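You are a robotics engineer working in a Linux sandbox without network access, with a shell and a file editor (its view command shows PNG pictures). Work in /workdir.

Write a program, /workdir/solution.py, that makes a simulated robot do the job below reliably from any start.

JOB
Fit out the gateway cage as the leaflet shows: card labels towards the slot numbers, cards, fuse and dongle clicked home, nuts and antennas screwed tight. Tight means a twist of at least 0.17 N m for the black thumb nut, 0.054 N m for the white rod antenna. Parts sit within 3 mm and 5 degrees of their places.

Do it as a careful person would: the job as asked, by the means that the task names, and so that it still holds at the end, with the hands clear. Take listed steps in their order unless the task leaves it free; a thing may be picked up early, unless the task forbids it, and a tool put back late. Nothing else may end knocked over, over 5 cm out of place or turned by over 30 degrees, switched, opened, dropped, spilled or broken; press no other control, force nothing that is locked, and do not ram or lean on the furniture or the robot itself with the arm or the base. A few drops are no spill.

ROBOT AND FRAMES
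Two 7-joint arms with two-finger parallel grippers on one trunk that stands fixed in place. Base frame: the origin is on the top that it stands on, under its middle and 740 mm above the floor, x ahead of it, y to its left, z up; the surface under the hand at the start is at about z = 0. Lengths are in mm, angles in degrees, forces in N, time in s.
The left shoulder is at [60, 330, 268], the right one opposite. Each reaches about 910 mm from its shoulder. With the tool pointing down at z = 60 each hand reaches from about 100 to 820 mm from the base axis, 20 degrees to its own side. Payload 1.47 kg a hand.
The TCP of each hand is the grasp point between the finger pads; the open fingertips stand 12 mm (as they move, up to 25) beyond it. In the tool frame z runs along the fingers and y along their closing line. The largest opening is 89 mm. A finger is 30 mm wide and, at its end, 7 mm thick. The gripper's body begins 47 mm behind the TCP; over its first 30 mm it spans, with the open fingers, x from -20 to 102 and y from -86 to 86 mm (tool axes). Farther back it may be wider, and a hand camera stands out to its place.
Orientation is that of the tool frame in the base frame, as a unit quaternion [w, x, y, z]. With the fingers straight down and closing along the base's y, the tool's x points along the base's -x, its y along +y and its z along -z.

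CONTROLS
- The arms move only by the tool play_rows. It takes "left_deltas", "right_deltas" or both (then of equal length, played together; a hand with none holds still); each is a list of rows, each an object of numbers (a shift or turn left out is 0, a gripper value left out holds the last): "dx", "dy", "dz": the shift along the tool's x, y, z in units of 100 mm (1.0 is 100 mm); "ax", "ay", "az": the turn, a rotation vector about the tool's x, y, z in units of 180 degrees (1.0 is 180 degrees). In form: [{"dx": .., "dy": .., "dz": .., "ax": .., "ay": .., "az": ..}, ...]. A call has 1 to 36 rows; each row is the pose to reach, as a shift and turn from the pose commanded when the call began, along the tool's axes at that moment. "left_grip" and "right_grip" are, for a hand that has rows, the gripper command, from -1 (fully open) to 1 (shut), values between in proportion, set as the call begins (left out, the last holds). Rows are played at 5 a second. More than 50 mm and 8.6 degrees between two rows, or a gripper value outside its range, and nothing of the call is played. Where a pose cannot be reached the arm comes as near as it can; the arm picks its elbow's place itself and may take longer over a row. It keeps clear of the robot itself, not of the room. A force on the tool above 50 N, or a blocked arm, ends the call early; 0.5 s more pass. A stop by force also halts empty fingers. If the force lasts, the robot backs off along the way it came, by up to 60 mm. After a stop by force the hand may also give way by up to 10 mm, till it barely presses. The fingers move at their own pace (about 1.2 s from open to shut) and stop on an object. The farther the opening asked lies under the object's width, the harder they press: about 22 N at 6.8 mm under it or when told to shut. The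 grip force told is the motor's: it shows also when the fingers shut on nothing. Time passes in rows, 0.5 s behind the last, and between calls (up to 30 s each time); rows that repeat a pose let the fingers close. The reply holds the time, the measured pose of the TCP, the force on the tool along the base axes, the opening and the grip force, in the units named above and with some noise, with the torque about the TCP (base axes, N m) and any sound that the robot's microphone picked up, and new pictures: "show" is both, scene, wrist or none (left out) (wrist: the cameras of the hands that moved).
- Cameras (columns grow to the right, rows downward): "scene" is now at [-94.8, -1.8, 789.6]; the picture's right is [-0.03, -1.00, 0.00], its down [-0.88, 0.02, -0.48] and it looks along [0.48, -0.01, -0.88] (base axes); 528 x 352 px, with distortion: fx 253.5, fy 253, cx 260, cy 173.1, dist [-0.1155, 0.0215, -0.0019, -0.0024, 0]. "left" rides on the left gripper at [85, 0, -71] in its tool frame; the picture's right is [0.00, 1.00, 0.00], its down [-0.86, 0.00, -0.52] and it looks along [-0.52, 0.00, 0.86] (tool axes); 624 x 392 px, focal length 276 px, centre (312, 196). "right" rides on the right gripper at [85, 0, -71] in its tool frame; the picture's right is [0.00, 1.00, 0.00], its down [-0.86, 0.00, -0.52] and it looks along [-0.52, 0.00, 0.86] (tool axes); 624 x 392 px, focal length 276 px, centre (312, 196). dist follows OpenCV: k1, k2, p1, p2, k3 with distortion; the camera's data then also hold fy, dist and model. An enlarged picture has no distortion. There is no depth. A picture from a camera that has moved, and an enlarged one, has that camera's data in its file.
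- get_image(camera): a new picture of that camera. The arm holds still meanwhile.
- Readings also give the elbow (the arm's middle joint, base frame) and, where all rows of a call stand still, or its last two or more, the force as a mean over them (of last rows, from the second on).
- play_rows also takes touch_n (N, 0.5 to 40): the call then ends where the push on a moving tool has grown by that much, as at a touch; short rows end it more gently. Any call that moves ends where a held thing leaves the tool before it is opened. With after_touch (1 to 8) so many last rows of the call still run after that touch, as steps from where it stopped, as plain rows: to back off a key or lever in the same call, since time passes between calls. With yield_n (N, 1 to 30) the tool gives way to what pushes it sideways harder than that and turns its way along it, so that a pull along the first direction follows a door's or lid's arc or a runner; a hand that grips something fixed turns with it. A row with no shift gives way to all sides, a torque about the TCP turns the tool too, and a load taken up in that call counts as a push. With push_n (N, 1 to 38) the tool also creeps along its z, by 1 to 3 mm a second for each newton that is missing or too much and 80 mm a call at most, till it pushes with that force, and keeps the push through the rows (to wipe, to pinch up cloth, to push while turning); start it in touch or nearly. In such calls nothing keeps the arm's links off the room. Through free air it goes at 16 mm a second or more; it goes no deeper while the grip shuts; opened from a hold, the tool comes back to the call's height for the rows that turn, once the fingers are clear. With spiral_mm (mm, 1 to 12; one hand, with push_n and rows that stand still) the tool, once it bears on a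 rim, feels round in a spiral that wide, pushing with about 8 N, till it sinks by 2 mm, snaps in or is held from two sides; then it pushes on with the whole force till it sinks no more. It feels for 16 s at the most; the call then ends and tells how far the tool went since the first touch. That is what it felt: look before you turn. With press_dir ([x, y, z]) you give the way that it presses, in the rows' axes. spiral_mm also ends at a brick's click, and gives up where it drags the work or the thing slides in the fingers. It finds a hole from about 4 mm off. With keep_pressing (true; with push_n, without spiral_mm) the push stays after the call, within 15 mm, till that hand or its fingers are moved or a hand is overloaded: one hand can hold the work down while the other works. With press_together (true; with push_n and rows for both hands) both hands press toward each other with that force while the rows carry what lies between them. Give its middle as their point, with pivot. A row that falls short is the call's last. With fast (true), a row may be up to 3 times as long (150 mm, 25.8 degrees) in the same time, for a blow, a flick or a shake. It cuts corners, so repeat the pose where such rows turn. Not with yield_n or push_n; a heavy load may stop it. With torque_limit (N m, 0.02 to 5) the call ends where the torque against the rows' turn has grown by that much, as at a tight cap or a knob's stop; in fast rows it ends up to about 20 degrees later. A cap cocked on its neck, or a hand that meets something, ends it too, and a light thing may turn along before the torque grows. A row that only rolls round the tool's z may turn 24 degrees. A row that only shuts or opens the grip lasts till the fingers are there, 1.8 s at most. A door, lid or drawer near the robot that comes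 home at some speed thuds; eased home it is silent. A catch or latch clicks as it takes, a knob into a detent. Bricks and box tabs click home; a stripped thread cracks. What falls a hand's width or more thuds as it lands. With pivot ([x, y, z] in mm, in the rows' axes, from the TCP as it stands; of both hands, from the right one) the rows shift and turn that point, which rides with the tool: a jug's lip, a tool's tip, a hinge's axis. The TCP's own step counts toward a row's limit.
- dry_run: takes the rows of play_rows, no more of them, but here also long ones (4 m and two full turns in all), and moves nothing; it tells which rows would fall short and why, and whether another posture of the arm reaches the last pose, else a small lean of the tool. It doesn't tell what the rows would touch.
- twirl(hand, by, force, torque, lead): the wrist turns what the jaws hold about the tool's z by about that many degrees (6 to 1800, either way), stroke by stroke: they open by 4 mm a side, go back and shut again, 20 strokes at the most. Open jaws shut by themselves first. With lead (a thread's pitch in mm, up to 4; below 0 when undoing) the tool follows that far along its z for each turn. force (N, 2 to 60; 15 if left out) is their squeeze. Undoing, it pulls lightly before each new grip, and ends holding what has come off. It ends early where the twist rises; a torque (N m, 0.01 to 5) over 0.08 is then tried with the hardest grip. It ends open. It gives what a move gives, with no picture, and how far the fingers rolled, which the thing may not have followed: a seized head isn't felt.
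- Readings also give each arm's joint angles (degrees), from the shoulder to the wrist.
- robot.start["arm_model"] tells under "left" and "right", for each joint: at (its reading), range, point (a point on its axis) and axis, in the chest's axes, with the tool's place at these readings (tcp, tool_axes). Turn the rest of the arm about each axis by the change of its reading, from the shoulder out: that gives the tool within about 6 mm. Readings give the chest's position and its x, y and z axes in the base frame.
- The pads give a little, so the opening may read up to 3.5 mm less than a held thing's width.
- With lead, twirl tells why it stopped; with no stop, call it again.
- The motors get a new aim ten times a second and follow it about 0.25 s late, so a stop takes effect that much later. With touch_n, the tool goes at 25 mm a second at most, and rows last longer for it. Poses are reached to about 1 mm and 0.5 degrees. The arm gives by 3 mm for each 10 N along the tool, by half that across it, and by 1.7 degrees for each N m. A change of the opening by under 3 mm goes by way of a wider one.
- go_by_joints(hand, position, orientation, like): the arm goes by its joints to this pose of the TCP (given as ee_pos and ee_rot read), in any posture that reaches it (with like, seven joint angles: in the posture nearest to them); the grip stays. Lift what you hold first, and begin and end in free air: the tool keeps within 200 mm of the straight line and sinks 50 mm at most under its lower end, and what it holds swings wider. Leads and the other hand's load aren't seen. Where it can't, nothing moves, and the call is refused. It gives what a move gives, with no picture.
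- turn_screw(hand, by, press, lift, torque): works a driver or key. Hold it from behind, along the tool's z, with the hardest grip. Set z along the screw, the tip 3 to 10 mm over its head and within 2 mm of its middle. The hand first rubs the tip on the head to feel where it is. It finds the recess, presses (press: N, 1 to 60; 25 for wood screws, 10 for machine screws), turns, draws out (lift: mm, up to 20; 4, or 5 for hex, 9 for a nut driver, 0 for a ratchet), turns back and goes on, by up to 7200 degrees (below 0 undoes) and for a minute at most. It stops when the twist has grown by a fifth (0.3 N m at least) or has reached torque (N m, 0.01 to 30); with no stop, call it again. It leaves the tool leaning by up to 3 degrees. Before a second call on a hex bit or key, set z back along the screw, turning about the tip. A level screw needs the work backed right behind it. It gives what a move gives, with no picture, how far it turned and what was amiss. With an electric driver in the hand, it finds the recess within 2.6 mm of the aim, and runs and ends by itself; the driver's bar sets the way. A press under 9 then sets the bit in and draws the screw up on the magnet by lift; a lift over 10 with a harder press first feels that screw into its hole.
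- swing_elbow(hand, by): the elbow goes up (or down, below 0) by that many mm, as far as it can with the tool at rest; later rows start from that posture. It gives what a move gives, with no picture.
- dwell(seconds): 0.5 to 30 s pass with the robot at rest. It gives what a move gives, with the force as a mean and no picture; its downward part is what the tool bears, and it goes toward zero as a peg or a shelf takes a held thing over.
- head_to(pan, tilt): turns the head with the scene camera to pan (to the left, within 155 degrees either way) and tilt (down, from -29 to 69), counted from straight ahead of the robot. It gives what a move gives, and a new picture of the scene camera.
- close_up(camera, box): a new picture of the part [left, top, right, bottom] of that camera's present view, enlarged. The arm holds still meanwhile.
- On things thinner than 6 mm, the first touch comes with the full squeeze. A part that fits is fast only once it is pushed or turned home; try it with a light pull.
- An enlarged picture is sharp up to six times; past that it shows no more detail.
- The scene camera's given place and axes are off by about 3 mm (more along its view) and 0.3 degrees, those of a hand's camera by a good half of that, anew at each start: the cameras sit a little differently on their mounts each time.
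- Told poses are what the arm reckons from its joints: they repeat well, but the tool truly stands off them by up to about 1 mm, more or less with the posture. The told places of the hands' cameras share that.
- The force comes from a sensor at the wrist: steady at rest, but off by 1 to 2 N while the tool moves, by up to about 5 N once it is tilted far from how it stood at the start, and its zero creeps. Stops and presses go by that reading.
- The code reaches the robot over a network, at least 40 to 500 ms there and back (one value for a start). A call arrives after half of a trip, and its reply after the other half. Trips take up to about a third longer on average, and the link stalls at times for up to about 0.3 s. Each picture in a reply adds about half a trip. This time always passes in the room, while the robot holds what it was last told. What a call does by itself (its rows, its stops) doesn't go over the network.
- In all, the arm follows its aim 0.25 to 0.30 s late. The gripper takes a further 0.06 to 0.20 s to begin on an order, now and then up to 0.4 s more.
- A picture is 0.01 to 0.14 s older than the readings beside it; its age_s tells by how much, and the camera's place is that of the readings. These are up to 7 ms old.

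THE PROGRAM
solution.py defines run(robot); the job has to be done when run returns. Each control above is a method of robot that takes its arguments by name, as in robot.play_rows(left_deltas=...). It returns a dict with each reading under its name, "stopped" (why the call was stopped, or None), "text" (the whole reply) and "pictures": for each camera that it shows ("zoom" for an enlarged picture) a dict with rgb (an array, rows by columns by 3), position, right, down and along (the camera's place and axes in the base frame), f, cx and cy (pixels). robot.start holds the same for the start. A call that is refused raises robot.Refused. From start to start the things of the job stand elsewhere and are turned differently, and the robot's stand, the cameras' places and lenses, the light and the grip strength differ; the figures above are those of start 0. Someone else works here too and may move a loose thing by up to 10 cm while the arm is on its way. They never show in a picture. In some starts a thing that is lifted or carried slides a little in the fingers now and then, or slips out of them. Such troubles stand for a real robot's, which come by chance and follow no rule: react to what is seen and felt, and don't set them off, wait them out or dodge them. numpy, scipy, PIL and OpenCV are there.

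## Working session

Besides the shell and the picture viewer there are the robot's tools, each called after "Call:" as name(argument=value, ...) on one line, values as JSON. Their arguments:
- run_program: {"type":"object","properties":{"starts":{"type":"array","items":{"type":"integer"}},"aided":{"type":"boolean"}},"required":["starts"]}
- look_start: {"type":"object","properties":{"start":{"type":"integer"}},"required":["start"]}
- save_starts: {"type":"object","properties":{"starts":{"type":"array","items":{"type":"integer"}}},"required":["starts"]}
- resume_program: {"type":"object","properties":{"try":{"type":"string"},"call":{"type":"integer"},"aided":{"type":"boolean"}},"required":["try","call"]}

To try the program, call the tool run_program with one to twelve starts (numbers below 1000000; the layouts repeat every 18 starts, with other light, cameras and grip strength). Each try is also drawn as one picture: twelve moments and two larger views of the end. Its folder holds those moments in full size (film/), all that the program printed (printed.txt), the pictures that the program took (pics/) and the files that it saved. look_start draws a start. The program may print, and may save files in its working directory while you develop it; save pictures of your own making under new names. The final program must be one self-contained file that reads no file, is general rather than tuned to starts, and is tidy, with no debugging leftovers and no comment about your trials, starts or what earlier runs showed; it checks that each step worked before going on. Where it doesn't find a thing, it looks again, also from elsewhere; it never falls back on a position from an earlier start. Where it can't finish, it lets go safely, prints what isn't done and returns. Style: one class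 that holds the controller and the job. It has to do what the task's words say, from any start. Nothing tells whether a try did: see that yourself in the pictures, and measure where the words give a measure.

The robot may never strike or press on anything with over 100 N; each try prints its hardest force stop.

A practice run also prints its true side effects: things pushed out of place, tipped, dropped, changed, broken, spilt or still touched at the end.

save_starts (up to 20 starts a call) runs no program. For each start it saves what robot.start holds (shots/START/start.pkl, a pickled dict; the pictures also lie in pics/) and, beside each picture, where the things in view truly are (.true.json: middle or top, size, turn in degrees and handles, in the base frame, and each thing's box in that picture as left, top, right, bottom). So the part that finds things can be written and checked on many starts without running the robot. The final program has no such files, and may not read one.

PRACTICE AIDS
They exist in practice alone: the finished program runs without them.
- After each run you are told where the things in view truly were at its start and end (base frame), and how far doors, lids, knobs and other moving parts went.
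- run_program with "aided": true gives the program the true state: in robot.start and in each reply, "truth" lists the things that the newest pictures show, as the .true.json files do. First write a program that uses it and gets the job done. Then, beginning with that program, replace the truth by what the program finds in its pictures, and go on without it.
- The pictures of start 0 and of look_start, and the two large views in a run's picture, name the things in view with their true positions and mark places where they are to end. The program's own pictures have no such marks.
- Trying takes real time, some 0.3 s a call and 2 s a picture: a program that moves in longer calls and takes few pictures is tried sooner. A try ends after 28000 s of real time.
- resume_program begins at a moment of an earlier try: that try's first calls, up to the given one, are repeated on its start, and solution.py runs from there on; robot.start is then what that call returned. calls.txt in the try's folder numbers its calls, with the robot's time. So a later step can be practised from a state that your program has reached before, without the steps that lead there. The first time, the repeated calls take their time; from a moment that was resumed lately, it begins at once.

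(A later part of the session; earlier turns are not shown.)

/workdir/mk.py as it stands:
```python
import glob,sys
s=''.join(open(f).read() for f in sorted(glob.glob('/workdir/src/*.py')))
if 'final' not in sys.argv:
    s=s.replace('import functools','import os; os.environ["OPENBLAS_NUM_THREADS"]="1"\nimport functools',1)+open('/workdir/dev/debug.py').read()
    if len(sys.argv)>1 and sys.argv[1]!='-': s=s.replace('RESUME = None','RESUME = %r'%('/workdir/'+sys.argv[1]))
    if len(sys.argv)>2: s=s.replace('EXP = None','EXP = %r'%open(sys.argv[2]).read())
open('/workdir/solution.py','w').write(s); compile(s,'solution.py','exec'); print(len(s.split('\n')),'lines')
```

```bash
cd /workdir && cat src/10_class.py src/40_handling.py
```

```text
# ---------------------------------------------------------------- the job

PLATES = CAGE_TOP + 2.4
STANDOFF = 35.0             # from where the fingers go straight in to a grasp
HANDOVER, REGRASP = 35, 200  # what a handover, and putting down to grasp anew, cost beside a posture's strain
SURE = 0.5                  # the merit of a fit that needs no closer look
FAIR, FAIR_IF_SMALL = 0.33, 0.44  # merits that count as found in a close look
HEAVIEST = 2.0              # N; a card that pulls harder on the hand is caught on something
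ATTEMPTS = 11


class CageFitter:
    def __init__(self, robot):
        self.robot, self.state, self.random = robot, dict(robot.start), np.random.default_rng(0)
        self.arms, self.held, self.things = {}, dict.fromkeys(HANDS), []
        for hand in HANDS:
            arm = robot.start["arm_model"][hand]
            sign = np.sign(arm["axis"][0][Z])
            self.arms[hand] = Record(shoulder=np.add(arm["point"][0], robot.start["chest position"]),
                                     limits=np.array(arm["range"]), signs=np.array([sign, 1] * 3 + [sign]),
                                     camera_error=np.eye(4), gains=None)
        self.room, self.table, self.cage_moved = None, None, False
        self.cage = self.add("cage")
        self.trays = [self.add("tray") for _ in range(2)]
        self.steps = self.leaflet_steps()

    def add(self, kind, seat=None, name=None):
        """Adds a thing to look for; seat is its place in the cage's frame."""
        self.things.append(Record(kind=kind, name=name or kind, shape=SHAPES[kind], seat=seat, pose=None,
                                  entry=ENTRY.get(kind, CAGE_DEPTH), facing=0.0, tries=0, failed=[],
                                  lifted=False, clicked=False, fitted=False))
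        return self.things[-1]

    def leaflet_steps(self):
        cards = ((2, "green"), (1, "red"), (4, "black"), (3, "yellow"), (7, "orange"), (6, "blue"), (5, "green"))
        slots = dict(enumerate(SLOTS, 1))
        return [self.add("fan", shift(-77, 0, CAGE_TOP)), self.add("filter", shift(-97, 0, CAGE_TOP)),
                *[self.add(f"{colour} card", shift(slots[n], 0, CAGE_TOP), f"{colour} card of slot {n}") for n, colour in cards],
                self.add("lock bar", shift(0, STUDS[0][Y], PLATES + 0.3)),
                *[self.add("nut", shift(*stud, PLATES + 8.7), f"nut {n}") for n, stud in enumerate(STUDS, 1)],
                self.add("fuse", shift(slots[1], SOCKET_Y, PLATES)), self.add("dongle", shift(slots[4], SOCKET_Y, PLATES)),
                *[self.add("antenna", shift(slots[n], SOCKET_Y, CAGE_TOP + 5.5), f"antenna of slot {n}") for n in (3, 7)]]

    def say(self, text):
        print(f"{self.state['time']:6.0f} s  {text}")

    # ------------------------------------------------------------ choosing grasps

    def seat_of(self, thing):
        return self.cage.pose @ thing.seat

    def fitting_cost(self, hand, thing, grasps, widths):
        """How awkward it is to set a thing into its seat with each grasp; infinite where it can't be done."""
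        tools = self.seat_of(thing) @ like_turns(thing.kind, 45)[:, None] @ grasps
        others = self.surroundings(thing)
        room = np.array([gap(hands_at(turned, widths, 7), others, 4) for turned in tools])
        cost = np.where(room > 0.8, 3 * (4 - room), np.inf)
        free = tools[room > 0.8]
        cost[room > 0.8] += self.postures(hand, np.array([free, shift(z=110) @ free]))[1].max(0).min(-1)
        return cost.min(0)

    def final_costs(self, hand, thing):
        """The same for all the grasps that a thing has; on its thread it has to be held along its axis."""
        grasps = grasps_of(thing.kind)
        cost, distinct = grasps.final.copy(), grasps.poses[:len(grasps.final)]
        if self.on_thread(thing):
            cost[slant(distinct) + norm(distinct[:, :2, 3]) > 1] = np.inf
        index = np.flatnonzero(np.isfinite(cost))
        cost[index] += self.fitting_cost(hand, thing, grasps.poses[index], grasps.width[index])
        return np.resize(cost, len(grasps.poses))

    def pick_options(self, thing):
        """Ways to grasp a thing with either hand, best first by the cost of all that has to follow.

        The more tries have failed, the more is left to chance.
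        """
        grasps, others, found = grasps_of(thing.kind), self.surroundings(thing), []
        finals = {hand: self.final_costs(hand, thing) for hand in HANDS}
        tools, chance = thing.pose @ grasps.poses, 10 * max(thing.tries - 2, 0)
        cost = grasps.cost + 0.008 * slant(tools) ** 2 + tools[:, :3, Z] @ self.random.normal(0, chance, 3)
        for failed in thing.failed:
            cost += 40 * np.exp(-np.add(*apart(failed, tools)) / 20)
        least = cost + np.minimum(np.minimum(*finals.values()), HANDOVER + 15)
        order = np.flatnonzero(slant(tools) < 62)
        order = order[np.argsort(least[order])]
        stroke = turn(Z, np.arange(0, 151 if self.on_thread(thing) else 1, 25))
        load = joined([hand_boxes(16), *moved(stroke[1:] @ shift(z=20), grown(hand_boxes(16)[-5:], [3, 3, 25]))])
        for first in range(0, len(order), 600):
            index = order[first:first + 600]
            if found and found[0].cost < least[index[0]] + 20:
                break
            spares = np.array([14, 6])
            room = np.array([gap(hands_at(tools[index], grasps.width[index], spare, 25), others, 5) for spare in spares])
            cramped = np.where(room > 0.7, (5 - room) ** 2 + 14 - spares[:, None], np.inf)
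            free = np.isfinite(cramped.min(0))
            index, spare, cramped = index[free], spares[cramped.argmin(0)[free]], cramped.min(0)[free]
            before = tools[index] @ shift(z=-STANDOFF)
            chains = np.stack([shift(z=np.maximum(CRUISE + 35 - before[:, Z, 3], 25)) @ before, tools[index],
                               shift(z=max(CRUISE - foot(thing.shape, thing.pose), 50)) @ tools[index]], 1)
            chains = np.hstack([chains, tools[index, None] @ stroke[2::2]])
            for hand in HANDS if len(index) else ():
                onward = finals[hand][index]
                if not self.in_line(thing):
                    passing = passing_costs(grasps, index[onward > HANDOVER], finals[OTHER[hand]])[index]
                    onward = np.minimum(onward, np.minimum(HANDOVER + passing, REGRASP + 0.8 * slant(grasps.poses[index])))
                penalty = cost[index] + cramped + onward + 3 * chance * (hand == HANDS[thing.tries % 2])
                for option in itertools.islice(self.options(hand, chains, penalty, load), 40):
                    option.grasp = one_grasp(grasps, index[option.index], spare[option.index])
                    found.append(option)
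            found.sort(key=lambda option: option.cost)
        return found

    def second_grasps(self, giver):
        """The best grasps, each from another direction, that a held thing leaves free for the other hand to fit it with."""
        held = self.held[giver]
        grasps = grasps_of(held.thing.kind)
        cost = grasps.cost + self.final_costs(OTHER[giver], held.thing)
        index = np.flatnonzero(np.isfinite(cost))
        cost[index] += sharing_costs(grasps, index, inv(held.mount), held.width)
        index = np.argsort(cost)[:np.isfinite(cost).sum()]
        firsts = np.unique(grasps.poses[index, :3, :3].round(1) + 0.0, axis=0, return_index=True)[1]
        return [Record(**vars(one_grasp(grasps, k, 10)), cost=cost[k]) for k in index[np.sort(firsts)][:8]]

    def meetings(self, giver):
        """Yields postures in which both hands can be at the held thing, low over a clear part of the table."""
        taker, held, grasps = OTHER[giver], self.held[giver], self.second_grasps(giver)
        fixed = joined([self.surroundings(), CLUTTER])
        spots = np.array([shift(x, y, z) for x in (220, 290, 360, 430) for y in range(-200, 201, 100) for z in (190, 250)])
        over_cage = 120 - gap(moved(spots, boxes((-1, 1, -1, 1, -300, 0))), moved(self.cage.pose, CAGE.solid), 120)
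        aims = np.array([turn(Z, heading + (-90 if giver == "left" else 90)) @ turn(Y, 90 + dip) @ turn(Z, roll)
                         for heading in (-35, 0, 35) for dip in (25, 45, 65) for roll in range(0, 360, 30)])
        tools = (spots[:, None] @ aims).reshape(-1, 4, 4)
        cost = self.postures(giver, tools)[1].min(-1) + np.repeat(0.2 * over_cage + 0.1 * spots[:, Z, 3], len(aims))
        cost[lowest_point(moved(tools, self.load_boxes(giver))) < CRUISE - 8] = np.inf
        index = np.argsort(cost)[:1000]
        takes = (tools[index] @ held.mount)[:, None] @ np.array([grasp.pose for grasp in grasps]).reshape(-1, 4, 4)
        cost = cost[index, None] + self.postures(taker, takes)[1].min(-1) + [grasp.cost for grasp in grasps]
        for flat in np.argsort(cost, axis=None)[:min(np.isfinite(cost).sum(), 300)]:
            i, k = np.unravel_index(flat, cost.shape)
            give, take = tools[index[i]], takes[i, k]
            giving = next(self.options(giver, np.array([[give, give @ shift(z=-60)]])), None)
            if giving:
                around = joined([fixed, self.arm_boxes(giver, giving.joints[0])[0]])
                chain = np.array([[take @ shift(z=-50), take]])
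                taking = next(self.options(taker, chain, 0, hand_boxes(grasps[k].opening), around), None)
                if taking:
                    yield giving, taking, grasps[k]

    def ready_to_fit(self, hand):
        held = self.held[hand]
        grasp = inv(held.mount) @ shift(z=-0.8)
        return slant(grasp) < 56 and self.fitting_cost(hand, held.thing, grasp[None], held.width)[0] < np.inf

    # ------------------------------------------------------------ picking up, handing over, putting down

    def grasp(self, thing, views):
        """Takes hold of a thing where the views show it; gives the hand, or None if there is no way to it."""
        for option in self.pick_options(thing)[:80:8]:
            hand, grasp = option.hand, option.grasp
            self.park(OTHER[hand])
            self.grip(hand, grasp.opening)
            if self.travel(hand, option.joints[0]):
                thing.failed.append(thing.pose @ grasp.pose)
                self.insist(self.glide(hand, thing.pose @ grasp.pose @ shift(z=-STANDOFF), pace=10, touch_n=8))
                self.last_look(hand, thing, views)
                self.seize(hand, thing, grasp)
                thing.failed.pop()
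                return hand
        return None

    def last_look(self, hand, thing, views):
        """Makes sure, from just before a grasp, that the thing is still where the views showed it."""
        view, before = self.view_thing(hand, thing, any_colour=True), thing.pose
        thing.pose = self.judge(thing, views + [view], (3, 3, 3, 3, 3, 3), (2, 1, 0.5)).pose
        result = self.judge(thing, [view], (0.5, 0.5, 0.5, 0.5, 0.5, 0.5), (1, 0.5, 0.3))
        if result.total > 30 and result.score < 0.3 or max(apart(before, result.pose)) > 15:
            raise RuntimeError(f"the {thing.name} has moved")
        thing.pose = result.pose

    def seize(self, hand, thing, grasp):
        goal = thing.pose @ grasp.pose
        self.insist(self.glide(hand, goal @ shift(z=8 - STANDOFF), touch_n=8))
        idle = self.force(hand)[Z]
        stopped = self.glide(hand, goal, pace=3, touch_n=5)["stopped"]
        if max(apart(self.tool(hand), goal)) > 3:
            self.draw_back(hand, STANDOFF)
            raise RuntimeError(f"the fingers didn't get round the {thing.name}")
        if stopped:
            self.draw_back(hand, 1)
        elif apart(self.tool(hand), goal)[0] > 0.5:
            self.glide(hand, goal)
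        self.grip(hand, 0)
        if not max(grasp.width - 4, EMPTY) < self.opening(hand) < max(grasp.width + 2.5, 7):
            self.grip(hand, grasp.opening)
            self.draw_back(hand, STANDOFF)
            raise RuntimeError(f"the fingers missed the {thing.name}")
        error = untwist(inv(self.tool(hand)) @ goal) * [1, 0, 1, 0, 1, 0]
        self.held[hand] = Record(thing=thing, mount=twist(error) @ inv(grasp.settled), width=grasp.width, idle=idle)

    def draw_back(self, hand, distance):
        self.glide(hand, self.tool(hand) @ shift(z=-distance), pace=10)

    def let_go(self, hand, back):
        """Opens the fingers a little and draws them back along themselves."""
        held, self.held[hand] = self.held[hand], None
        held.thing.pose = self.tool(hand) @ held.mount
        self.grip(hand, held.width + 8)
        self.draw_back(hand, back)

    def tug(self, hand, heaviest=np.inf):
        """Lifts the held thing a little and tells whether it came; if it is caught, sets it back and lets go."""
        held, start = self.held[hand], self.tool(hand)
        stopped = self.glide(hand, shift(z=10) @ start, pace=4, rest=3, touch_n=6)["stopped"]
        caught = stopped or held.idle - self.force(hand)[Z] > heaviest
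        if caught:
            self.glide(hand, start, pace=3, touch_n=10)
            self.let_go(hand, STANDOFF)
        return not caught

    def lift(self, hand):
        """Lifts what a hand has grasped, unless it is caught: a standing card on its tray, another part on the cage."""
        thing = self.held[hand].thing
        thing.lifted = True
        standing = "card" in thing.kind and thing.pose[Z, Z] > 0.9
        if not self.tug(hand, HEAVIEST if standing else np.inf):
            if standing:
                self.pry_loose(hand, thing)
            else:
                self.cage_moved = True
            raise RuntimeError(f"the {thing.name} was caught and has to be grasped anew")
        self.insist(self.glide(hand, shift(z=30) @ self.tool(hand), pace=4, touch_n=20))
        self.rise(hand)
        self.check_hold(hand)

    def pry_loose(self, hand, thing):
        """Frees a card from a tray's rim by tilting it to its free side under a light pull, and lays it down."""
        tray = min(self.trays, key=lambda tray: np.inf if tray.pose is None else apart(tray.pose, thing.pose)[0])
        room = gap(moved(thing.pose @ shift(8 * np.array(SIDES), 0, 8), thing.shape.solid), self.surroundings(thing))
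        edge = thing.pose @ shift(z=-CAGE_DEPTH)
        step, utmost = edge @ turn(Y, SIDES[room.argmax()] * np.array([2, 30])) @ inv(edge)
        across = shift(z=5) @ turn(Z, [90, -90]) @ turn(X, 180) @ shift(z=-fingertip(HANDLE_WIDTH))
        self.rise(hand)
        option = self.take_up(self.options(hand, np.array([shift(z=60), np.eye(4), utmost]) @ thing.pose @ across[:, None]))
        if not (option and tray.pose is not None and self.hold_tray_down(tray, option)):
            raise RuntimeError(f"there is no way to free the {thing.name}")
        pose = across[option.index]
        self.seize(hand, thing, Record(pose=pose, settled=pose, width=HANDLE_WIDTH, opening=self.opening(hand)))
        for _ in range(18):
            reply = self.glide(hand, step @ self.tool(hand), pace=1, push_n=6, press_dir=self.tool(hand)[Z, :3].tolist())
            strain = norm(self.force(hand))
            loose = foot(thing.shape, self.tool(hand) @ self.held[hand].mount) - edge[Z, 3] > 8 + 2 * strain
            if loose or strain > 33 or reply["stopped"]:
                break
        if not loose:
            self.glide(hand, option.poses[1], pace=3, touch_n=35)
            self.let_go(hand, STANDOFF)
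        self.draw_back(OTHER[hand], 150)
        self.free_hands()
        if not self.inspect(tray):
            self.search_table()

    def hold_tray_down(self, tray, work):
        """Presses the idle hand's fingertips on a tray, near the other one's work; tells whether it did."""
        hand = OTHER[work.hand]
        spots = tray.pose @ shift(*np.mgrid[-100:101:20, -105:106:15], 16).reshape(-1, 1, 4, 4)
        tools = np.vstack(spots @ [turn(Z, heading) @ turn(Y, 180 - tilt) @ turn(Z, roll) @ shift(z=-fingertip(0))
                                   for heading in range(0, 360, 45) for tilt in (8, 20) for roll in (0, 90, 270)])
        busy = joined(part for joints in work.joints for part in self.arm_boxes(work.hand, joints))
        others = joined([self.surroundings(), busy])
        tools = tools[np.concatenate([gap(hands_at(some, 0, 0, 50), others, 5) for some in np.array_split(tools, 12)]) > 3]
        cost = 0.5 * norm(tools[:, :2, 3] - work.poses[1, :2, 3]) + slant(tools)
        self.grip(hand, 0)
        option = self.take_up(self.options(hand, np.stack([tools @ shift(z=-150), tools], 1), cost,
                                           obstacles=joined([others, CLUTTER]), most=20000))
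        if option:
            self.insist(self.glide(hand, option.poses[1], pace=10, touch_n=6))
            self.glide(hand, shift(z=-15) @ option.poses[1], pace=2, touch_n=4)
            self.press(hand, 29, keep_pressing=True)
        return bool(option)

    def check_hold(self, hand):
        """Sees how a thing now sits in the fingers, in which it may have slid downhill and swung."""
        held = self.held[hand]
        thing = held.thing
        thing.pose = self.tool(hand) @ held.mount
        held.view = self.view_thing(hand, thing, 8, any_colour=True)
        tool, others = self.tool(hand), self.surroundings(part="opaque")
        proof = evidence(thing.shape, [held.view])
        downhill = shift(z=fingertip(held.width) - 8) @ turn(Y, np.degrees(np.arctan2(-tool[Z, X], -tool[Z, Z])))

        def attempt(slide, across, scales):
            mount = downhill @ slide @ inv(downhill) @ held.mount
            return fit(thing.shape, tool @ mount, proof, others, (across, 0.3, 2, 0.7, 5, 2), scales, 1500, inv(mount) @ downhill)

        best = attempt(np.eye(4), 0.05 if thing.kind in SMALL else 1, (1.5, 0.7, 0.3, 0.2))
        if best.score < 0.7:
            slides = [shift(z=z) @ turn(Y, angle) for z in (0, 5, 10) for angle in (0, -8, 8, -18, 18, -30, 30)]
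            best = max([best] + [attempt(slide, 0.5, (4, 2, 1, 0.5, 0.2)) for slide in slides],
                       key=lambda result: result.score + 0.08 * (result is best))
        if best.score < 0.4:
            raise RuntimeError(f"the {thing.name} isn't in the fingers as it should be")
        thing.pose = self.right_way_round(thing, best.pose, proof, others)
        held.mount = inv(tool) @ thing.pose

    def hand_over(self, giver):
        """Passes a thing to the other hand, in a grasp to fit it with; gives that hand."""
        taker, thing = OTHER[giver], self.held[giver].thing
        for giving, taking, grasp in itertools.islice(self.meetings(giver), 0, 20, 5):
            if self.travel(giver, giving.joints[0]):
                self.grip(taker, grasp.opening)
                if self.travel(taker, taking.joints[0]):
                    break
        else:
            raise RuntimeError(f"the {thing.name} has to be grasped anew")
        self.check_hold(giver)
        self.insist(self.glide(taker, thing.pose @ grasp.pose @ shift(z=-STANDOFF), touch_n=8))
        self.last_look(taker, thing, [self.held[giver].view])
        self.seize(taker, thing, grasp)
        self.let_go(giver, 60)
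        self.park(giver)
        self.check_hold(taker)
        return taker

    def resting_lean(self, hand):
        """How to hold the tool to lay its thing down: as upright as the thing can rest, else in the nearest way."""
        held = self.held[hand]
        kind = held.thing.kind
        leans = np.vstack([turn(Y, side * tilt) @ like_turns(kind) @ inv(held.mount)
                           for tilt, _ in rests(kind)[0] if tilt or "card" not in kind for side in SIDES])
        lean = leans[np.argmin(np.maximum(slant(leans) - 52, 0) - 0.01 * (leans @ held.mount)[:, Z, Z] + 1e-5 * slant(leans))]
        lean = twist([0, 0, 0, *unit(np.cross(lean[:3, Z], [0, 0, -1])) * np.radians(max(slant(lean) - 42, 0))]) @ lean
        middle = placed(lean @ held.mount, held.thing.shape.centre[None])[0]
        return shift(*-middle[:2], -lowest_point(moved(lean, self.load_boxes(hand)))) @ lean

    def put_down(self, hand):
        """Sets the held thing down on a clear part of the table; after failed tries, where both hands reach it."""
        thing, (low, high) = self.held[hand].thing, self.table
        spots = shift(*np.mgrid[low[X] + 140:high[X] - 200:25, low[Y] + 290:high[Y] - 290:25]).reshape(-1, 1, 4, 4)
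        spots = np.vstack(spots @ turn(Z, np.arange(0, 360, 90)))
        tools = spots @ self.resting_lean(hand)
        room = gap(moved(tools, self.load_boxes(hand)), self.surroundings()[1:], 60)
        cost = np.where(room > 8, 2 * (60 - room), np.inf)
        cost += np.minimum(self.postures(OTHER[hand], spots @ shift(z=40) @ turn(X, 180))[1].min(-1), 60 * thing.tries)
        self.park(OTHER[hand])
        if not self.take_up(self.options(hand, np.stack([shift(z=CRUISE) @ tools, tools], 1), cost)):
            raise RuntimeError(f"there is no place to put the {thing.name} down")
        self.set_down(hand)

    def set_down(self, hand):
        """Lowers the held thing till it touches, and lets go of it."""
        on_table = shift(z=-lowest_point(moved(self.tool(hand), self.load_boxes(hand)))) @ self.tool(hand)
        if not self.glide(hand, shift(z=10) @ on_table, pace=6, touch_n=5)["stopped"]:
            self.glide(hand, shift(z=-15) @ on_table, pace=1.5, touch_n=3)
        self.let_go(hand, STANDOFF)
        self.rise(hand)

    def move_aside(self, thing):
        hand = self.grasp(thing, self.locate(thing))
        if hand:
            self.lift(hand)
            self.put_down(hand)
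        return bool(hand)

    def neighbours(self, thing, lift):
        """The loose parts with how near they come to a thing that is lifted that much, the nearest first."""
        body = moved(shift(z=lift) @ thing.pose, thing.shape.opaque)[None]
        return sorted(((gap(body, moved(other.pose, other.shape.opaque))[0], other) for other in self.steps
                       if other.pose is not None and other is not thing), key=lambda pair: pair[0])
```

```bash
cd /workdir && cat src/50_fitting.py; cat dev/debug.py
```

```text
    # ------------------------------------------------------------ fitting the parts

    def nearest_seat(self, thing):
        """A thing's seat, turned the way that is nearest to how the thing now stands."""
        seat = self.seat_of(thing)
        if thing.kind in ROUND:
            local = levelled(inv(seat) @ thing.pose)
            return seat @ shift(*-local[:2, 3]) @ local
        seats = seat @ like_turns(thing.kind)
        return seats[apart(thing.pose, seats)[1].argmin()]

    def in_line(self, thing):
        """Whether a thing is already on its way into its seat."""
        error = untwist(inv(self.nearest_seat(thing)) @ thing.pose)
        return norm(error[:2]) < 3 and np.degrees(norm(error[3:])) < 5 and -4 < error[Z] < thing.entry - 1

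    def on_thread(self, thing):
        return thing.kind in TIGHT and self.in_line(thing)

    def height(self, hand):
        """How high the held thing stands over its seat."""
        held = self.held[hand]
        return (inv(self.seat_of(held.thing)) @ self.tool(hand) @ held.mount)[Z, 3]

    def tool_for(self, hand, height):
        """The tool's pose that holds the thing at a height over its seat."""
        held = self.held[hand]
        held.thing.pose = self.tool(hand) @ held.mount
        return self.nearest_seat(held.thing) @ shift(z=height) @ inv(held.mount)

    def lower(self, hand, height, **options):
        """Takes the held thing straight to a height over its seat."""
        return self.glide(hand, shift(z=height - self.height(hand)) @ self.tool(hand), **options)

    def press(self, hand, force, **options):
        """Presses straight down."""
        return self.play(hand, np.zeros((4, 6)), push_n=force, press_dir=(-self.tool(hand)[Z, :3]).tolist(), **options)

    def sight_cage(self, hand):
        """Sees anew, past what the hand holds, where the cage stands."""
        view, held = self.view_thing(hand, self.cage), self.held[hand]
        if held:
            view.blockers = joined([view.blockers, moved(self.tool(hand) @ held.mount, grown(held.thing.shape.solid, 1))])
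        result = self.judge(self.cage, [view], (3, 3, 0.2, 0.05, 0.05, 3), (4, 2, 1, 0.5, 0.25))
        self.cage_moved = result.score < 0.38
        if self.cage_moved:
            raise RuntimeError("the cage isn't where it was")
        self.cage.pose = levelled(result.pose)

    def carry_over(self, hand):
        """Carries the held thing to high over its seat."""
        held = self.held[hand]
        tools = self.seat_of(held.thing) @ like_turns(held.thing.kind) @ inv(held.mount)
        room = gap(hands_at(tools, held.width, 8), self.surroundings(), 4)
        tools, room = tools[room > 0], room[room > 0]
        lift = np.maximum(CRUISE - lowest_point(moved(tools, self.load_boxes(hand))), held.thing.entry + 20)
        self.park(OTHER[hand])
        self.rise(hand)
        if not self.take_up(self.options(hand, np.stack([shift(z=lift) @ tools, tools], 1), 10 * (4 - room))):
            raise RuntimeError(f"there is no way to the seat of the {held.thing.name}")

    def line_up(self, hand):
        """Brings the held thing to just over its seat, by sight."""
        entry = self.held[hand].thing.entry
        self.carry_over(hand)
        for _ in range(5):
            self.check_hold(hand)
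            self.sight_cage(hand)
            goal = self.tool_for(hand, entry + 4)
            distance, angle = apart(self.tool(hand), goal)
            if angle > 20:
                self.carry_over(hand)
            elif max(distance, angle) > 1.5:
                self.insist(self.glide(hand, goal, pace=8, touch_n=6))
            else:
                self.settle(hand, goal)
                return
        raise RuntimeError(f"the {self.held[hand].thing.name} couldn't be lined up")

    def enter(self, hand):
        """Lowers the held thing into its guides, or onto its stud, feeling for the way if it meets a rim."""
        thing = self.held[hand].thing
        thing.clicked = False
        inside = thing.entry - min(thing.entry / 4, 7)
        self.lower(hand, thing.entry - 9, pace=1.5, touch_n=4)
        if self.height(hand) > inside:
            self.press(hand, 8, spiral_mm=3.5)
        if self.height(hand) > inside + 0.5:
            self.press(hand, 1)
            self.tug(hand)
            raise RuntimeError(f"the {thing.name} didn't find its way in")

    def push_home(self, hand):
        """Presses the held thing into its seat, harder each time till it has clicked and lies on it."""
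        thing = self.held[hand].thing
        self.lower(hand, 0, pace=4, touch_n=7)
        for force in (6, 12, 17, 22, 26, 30, 36):
            self.press(hand, force)
            home = self.height(hand) < 2 and (thing.kind in UNLATCHED or thing.clicked and force > 15)
            if home:
                break
        self.press(hand, 1)
        if not (home or thing.clicked):
            raise RuntimeError(f"the {thing.name} didn't go home")
        self.let_go(hand, 25)

    def screw_tight(self, hand):
        """Runs the thing that stands on its thread down, and turns it tight."""
        held = self.held[hand]
        thing, needed = held.thing, TIGHT[held.thing.kind]
        axis = inv(self.seat_of(thing)) @ self.tool(hand)
        if norm(axis[:2, 3]) > 5 or slant(axis) > 7:
            self.let_go(hand, 25)
            raise RuntimeError(f"the {thing.name} isn't held along its thread")
        self.press(hand, 3)
        self.held[hand] = None
        for _ in range(6):
            seated = self.call("twirl", hand=hand, by=1800, lead=PITCH[thing.kind], torque=1.4 * needed)["stopped"]
            too_low = max((self.seat_of(thing) - self.tool(hand) @ held.mount)[Z, 3], 0)
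            self.glide(hand, shift(z=too_low) @ self.tool(hand) @ turn(Z, -45 if seated else 0))
            thing.pose = self.tool(hand) @ held.mount
            tight = seated and self.last_turn(hand, 1.5 * needed) > 1.1 * needed
            self.grip(hand, held.width + 8)
            if tight:
                break
        self.draw_back(hand, 25)
        if not tight:
            raise RuntimeError(f"the {thing.name} didn't come tight")

    def last_turn(self, hand, enough):
        """Grips and turns on in small steps till the twist is steadily enough; gives the greatest steady twist."""
        idle, twists, steady = self.state[hand + "_torque"][Z], [0.0] * 4, 0.0
        self.grip(hand, 0)
        while steady < enough and len(twists) < 21:
            twists.append(self.glide(hand, self.tool(hand) @ turn(Z, 3), rest=2)[hand + "_torque"][Z] - idle)
            steady = max(steady, np.median(twists[-5:]))
        return steady

    def confirm(self, hand, thing):
        """Sees that a thing sits in its place; from then on it is part of the cage."""
        self.rise(hand)
        view = self.view_thing(hand, thing, 25)
        thing.pose = seat = self.nearest_seat(thing)
        result = self.judge(thing, [view], (1, 1, 3, 1, 1, 1), (2, 1, 0.5, 0.3))
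        distance, angle = apart(seat, result.pose)
        if result.score < 0.3 or distance > 2.5 or angle > 4:
            raise RuntimeError(f"the {thing.name} doesn't sit in its place")
        self.cage.shape = combined(self.cage.shape, thing.shape, inv(self.cage.pose) @ seat)
        thing.pose, thing.fitted = None, True

    def pick_up(self, thing):
        """Finds and grasps a thing, clearing other parts out of its way; gives the hand."""
        views = self.locate(thing)
        for room, other in self.neighbours(thing, 6):
            if room < 0 and middle_of(other)[Z] > middle_of(thing)[Z] and self.move_aside(other):
                views = self.locate(thing)
        hand = self.grasp(thing, views)
        if not hand:
            any(self.move_aside(other) for room, other in self.neighbours(thing, 0) if room < 25)
            raise RuntimeError(f"there was no way to grasp the {thing.name}")
        return hand

    def fit_part(self, thing):
        thing.tries += 1
        if self.cage_moved or thing.tries % 4 == 0:
            self.search_table()
        hand = self.pick_up(thing)
        if not self.in_line(thing):
            self.lift(hand)
            if not self.ready_to_fit(hand):
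                hand = self.hand_over(hand)
            self.line_up(hand)
            self.enter(hand)
            if thing.kind in TIGHT:
                self.press(hand, 2)
                self.let_go(hand, 25)
                self.rise(hand)
                self.sight_cage(hand)
                hand = self.pick_up(thing)
                if not self.on_thread(thing):
                    self.lift(hand)
                    raise RuntimeError(f"the {thing.name} didn't stay on its thread")
        if thing.kind in TIGHT:
            self.screw_tight(hand)
        else:
            self.push_home(hand)
        self.confirm(hand, thing)

    def free_hands(self):
        """After a mishap: lifts both hands and puts down what they hold, at the worst right where it is."""
        for unload in (self.put_down, self.put_down, self.set_down):
            for hand in sorted(HANDS, key=lambda hand: self.held[hand] is not None):
                try:
                    if unload != self.set_down:
                        self.rise(hand)
                    if self.held[hand]:
                        unload(hand)
                except (RuntimeError, self.robot.Refused) as trouble:
                    self.say(trouble)

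    def persist(self, action, *arguments):
        """Tries an action till it goes through; tells whether it did."""
        for _ in range(ATTEMPTS):
            try:
                action(*arguments)
                return True
            except (RuntimeError, self.robot.Refused) as trouble:
                self.say(trouble)
                self.free_hands()
        return False

    def work(self):
        if self.persist(self.take_stock):
            for thing in self.steps:
                if not (thing.fitted or self.persist(self.fit_part, thing)):
                    break
                self.say(f"the {thing.name} is fitted")
        for hand in HANDS:
            self.persist(self.park, hand)
        missing = [thing.name for thing in self.steps if not thing.fitted]
        self.say("not done: " + ", ".join(missing) if missing else "the cage is fitted out")


def run(robot):
    CageFitter(robot).work()


# ======== development only
import os, pickle, time, traceback
cv2.setNumThreads(1)
np.set_printoptions(precision=1, suppress=True, linewidth=200)
DEG = np.array([1, 1, 1, 57.3, 57.3, 57.3])
def _overlay(v, shape, pose, others):
    im = (255 * (v.rgb / 255.) ** .8).astype(np.uint8)
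    i, P, m = outline(shape, pose, v.eye, joined([others, v.blockers]))
    for u in project(v, placed(pose, P))[0]:
        if abs(u).max() < 3000: cv2.circle(im, (int(u[0] * 16), int(u[1] * 16)), 12, (255, 0, 255), -1, cv2.LINE_AA, 4)
    return im
class Debug(CageFitter):
    n = 0
    def log(s, *a):
        with open('log.txt', 'a') as f: print(s.n, '%.0f' % s.state['time'], *a, file=f)
    def say(s, t):
        s.log('SAY', t)
        if str(t).startswith(('not done', 'the cage is fitted')): print(str(t)[:60])
    def call(s, control, **k):
        s.n += 1
        try: r = super().call(control, **k)
        except s.robot.Refused as e: s.log('REFUSED', control, np.round(k.get('like', 0)), str(e)[:40]); raise
        h = k.get('hand') or ('left' if 'left_deltas' in k else 'right' if 'right_deltas' in k else None)
        extra = [l for l in r['text'].split('\n') if l and not l.startswith(('time', 'left_', 'right_', 'chest', 'head', 'left joints allow', 'right joints allow')) and l != r['stopped']]
        if h:
            a = {x: y for x, y in k.items() if x not in ('hand', 'position', 'orientation', 'like', 'press_dir') and 'deltas' not in x}
            d = np.array(list(k[h + '_deltas'][-1].values())) * [100, 100, 100, 180, 180, 180] if control == 'play_rows' else s.joints(h).round()
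            s.log(' .', control[:4], h[0], d, a, '@', s.tool(h)[:3, 3], 'F', s.force(h), 'w', s.state[h + '_gripper_width'], s.state[h + '_finger_force'], 'Tz', s.state[h + '_torque'][2], '|', (r['stopped'] or '').split('; the comm')[0].replace('the force on the tool changed by as much as was asked', 'TOUCH').replace('stopped in ', ''), extra or '')
        if TORQUE and control == 'twirl' and 'torque asked' in str(r['stopped']) and s.now.name in ('nut 2', 'antenna of slot 7'):
            def T(d, **k):
                q = CageFitter.call(s, 'play_rows', show='wrist', **{h + '_deltas': [{'az': d / 180}] * 3}, **k); s.n += 1
                near = [t for t in q['truth'] if s.now.kind in t['name'] and norm(np.array(t['centre'][:2]) - s.tool(h)[:2, 3]) < 10]
                return '%.0f:%s:%.2f%s' % (np.degrees(np.arctan2(s.tool(h)[1, 0], s.tool(h)[0, 0])), near[0]['yaw'] if near else '?', q[h + '_torque'][2], q.get('heard', ''))
            curve = [T(0), T(0, **{h + '_grip': 1})] + [T(2) for i in range(12)]
            s.log('CURVE', s.now.name, *curve)
        elif any('ound' in l for l in extra): s.log(' .', control, extra)
        return r
    def view_of(s, shot):
        v = super().view_of(shot); v.rgb = shot.picture['rgb']; v.gains = s.arms[shot.hand].gains; return v
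    def event(s, tag, thing, views, **k):
        V = [dict(png=cv2.imencode('.png', v.rgb)[1], f=v.f, cx=v.centre[0] + .5, cy=v.centre[1] + .5, pose=v.pose, gains=v.gains, blockers=v.blockers) for v in views]
        os.makedirs('ev', exist_ok=True)
        pickle.dump(dict(kind=thing.kind, views=V, others=s.surroundings(thing, part='opaque'), **k), open('ev/%04d_%s%d.pkl' % (s.n, tag, len(V)), 'wb'))
    def draw(s, tag, views, thing, pose):
        os.makedirs('dbg', exist_ok=True)
        if views: cv2.imwrite('dbg/%04d_%s_%s.jpg' % (s.n, tag, thing.kind[:3]), np.hstack([_overlay(v, thing.shape, pose, s.surroundings(thing, part='opaque')) for v in views[-3:]])[..., ::-1])
    def judge(s, thing, views, slack, scales):
        f = thing.facing; r = super().judge(thing, views, slack, scales)
        if thing.kind != 'cage' or r.score < .55: s.event('J', thing, views, prior=thing.pose, pose=r.pose, slack=slack, scales=scales)
        s.log('JUDGE', thing.name, len(views), 'merit %.2f score %.2f n %d' % (r.merit, r.score, r.total), 'at', placed(r.pose, thing.shape.centre[None])[0], 'up %.2f' % r.pose[2, 2], 'fc %.0f' % thing.facing, 'moved', untwist(inv(thing.pose) @ r.pose) * DEG)
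        s.draw('j%d' % len(views), views, thing, r.pose); return r
    def check_hold(s, hand):
        held = s.held[hand]; m = held.mount
        try: super().check_hold(hand)
        finally:
          if hasattr(held, 'view') and s.held[hand]:
            s.event('H', held.thing, [held.view], prior=s.tool(hand) @ m, pose=s.tool(hand) @ held.mount, tool=s.tool(hand), width=held.width)
            r = fit(held.thing.shape, s.tool(hand) @ held.mount, evidence(held.thing.shape, [held.view]), s.surroundings(part='opaque'), (.001,) * 6, (.2,), 1500)
            s.log('HOLD', held.thing.name, 'score %.2f n %d fc %.0f' % (r.score, r.total, held.thing.facing), untwist(shift(z=-16) @ held.mount @ inv(m) @ shift(z=16)) * DEG); s.draw('hold', [held.view], held.thing, r.pose)
    def calibrate(s, hand):
        super().calibrate(hand); s.log('CAL', hand, (untwist(s.arms[hand].camera_error) * DEG * 10), s.cage.pose[:3, 3])
    def dump(s):
        d = {k: v for k, v in vars(s).items() if k not in ('robot', 'state') and not callable(v)}
        d['start0'] = s.robot.start; d['st'] = {k: v for k, v in s.state.items() if k != 'pictures'}
        pickle.dump(d, open('state%04d.pkl' % s.n, 'wb')); s.log('DUMP cpu %.0f' % time.process_time())
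    def fit_part(s, thing):
        s.now = thing; s.dump(); s.log('PART', thing.name); return super().fit_part(thing)
    def press(s, hand, force, **k):
        r = super().press(hand, force, **k); s.off(hand); return r
    def lower(s, hand, height, **k):
        r = super().lower(hand, height, **k); s.off(hand); return r
    def off(s, h):
        t = s.held[h].thing; t.pose = s.tool(h) @ s.held[h].mount
        s.log('  OFF', untwist(inv(s.nearest_seat(t)) @ t.pose) * DEG)
    def pick_options(s, thing):
        o = super().pick_options(thing)
        s.log('PICK', thing.name, len(o), *([o[0].hand, 'cost %.0f' % o[0].cost, 'w', o[0].grasp.width, o[0].grasp.opening, (o[0].grasp.pose @ shift(z=fingertip(o[0].grasp.width)))[:3, 3], o[0].grasp.pose[:3, 2], o[0].joints[1]] if o else []))
        return o
RESUME = None
TORQUE = False
EXP = None
def run(robot):
    if RESUME:
        d = pickle.load(open(RESUME, 'rb')); now = dict(robot.start); robot.start.update(d.pop('start0'))
        job = Debug(robot); job.state = {**d.pop('st'), **now}; vars(job).update(d)
        job.take_stock = lambda: None
        fresh = Debug(robot)
        for t, u in zip(job.things, fresh.things): vars(t).update({**vars(u), **{k: v for k, v in vars(t).items() if k not in ('seat', 'entry') and (k != 'shape' or t.kind == 'cage')}})
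    else: job = Debug(robot)
    try: exec(EXP, {**globals(), 'job': job, 's': job}) if EXP else job.work()
    except BaseException: job.log(traceback.format_exc()); print(traceback.format_exc()[-300:])
    job.dump()
```

```bash
cd /workdir && python mk.py && cp -r src src_035 && df -h /workdir | tail -1
```

```text
2070 lines
/dev/vda        252G   21G   61G  25% /
```

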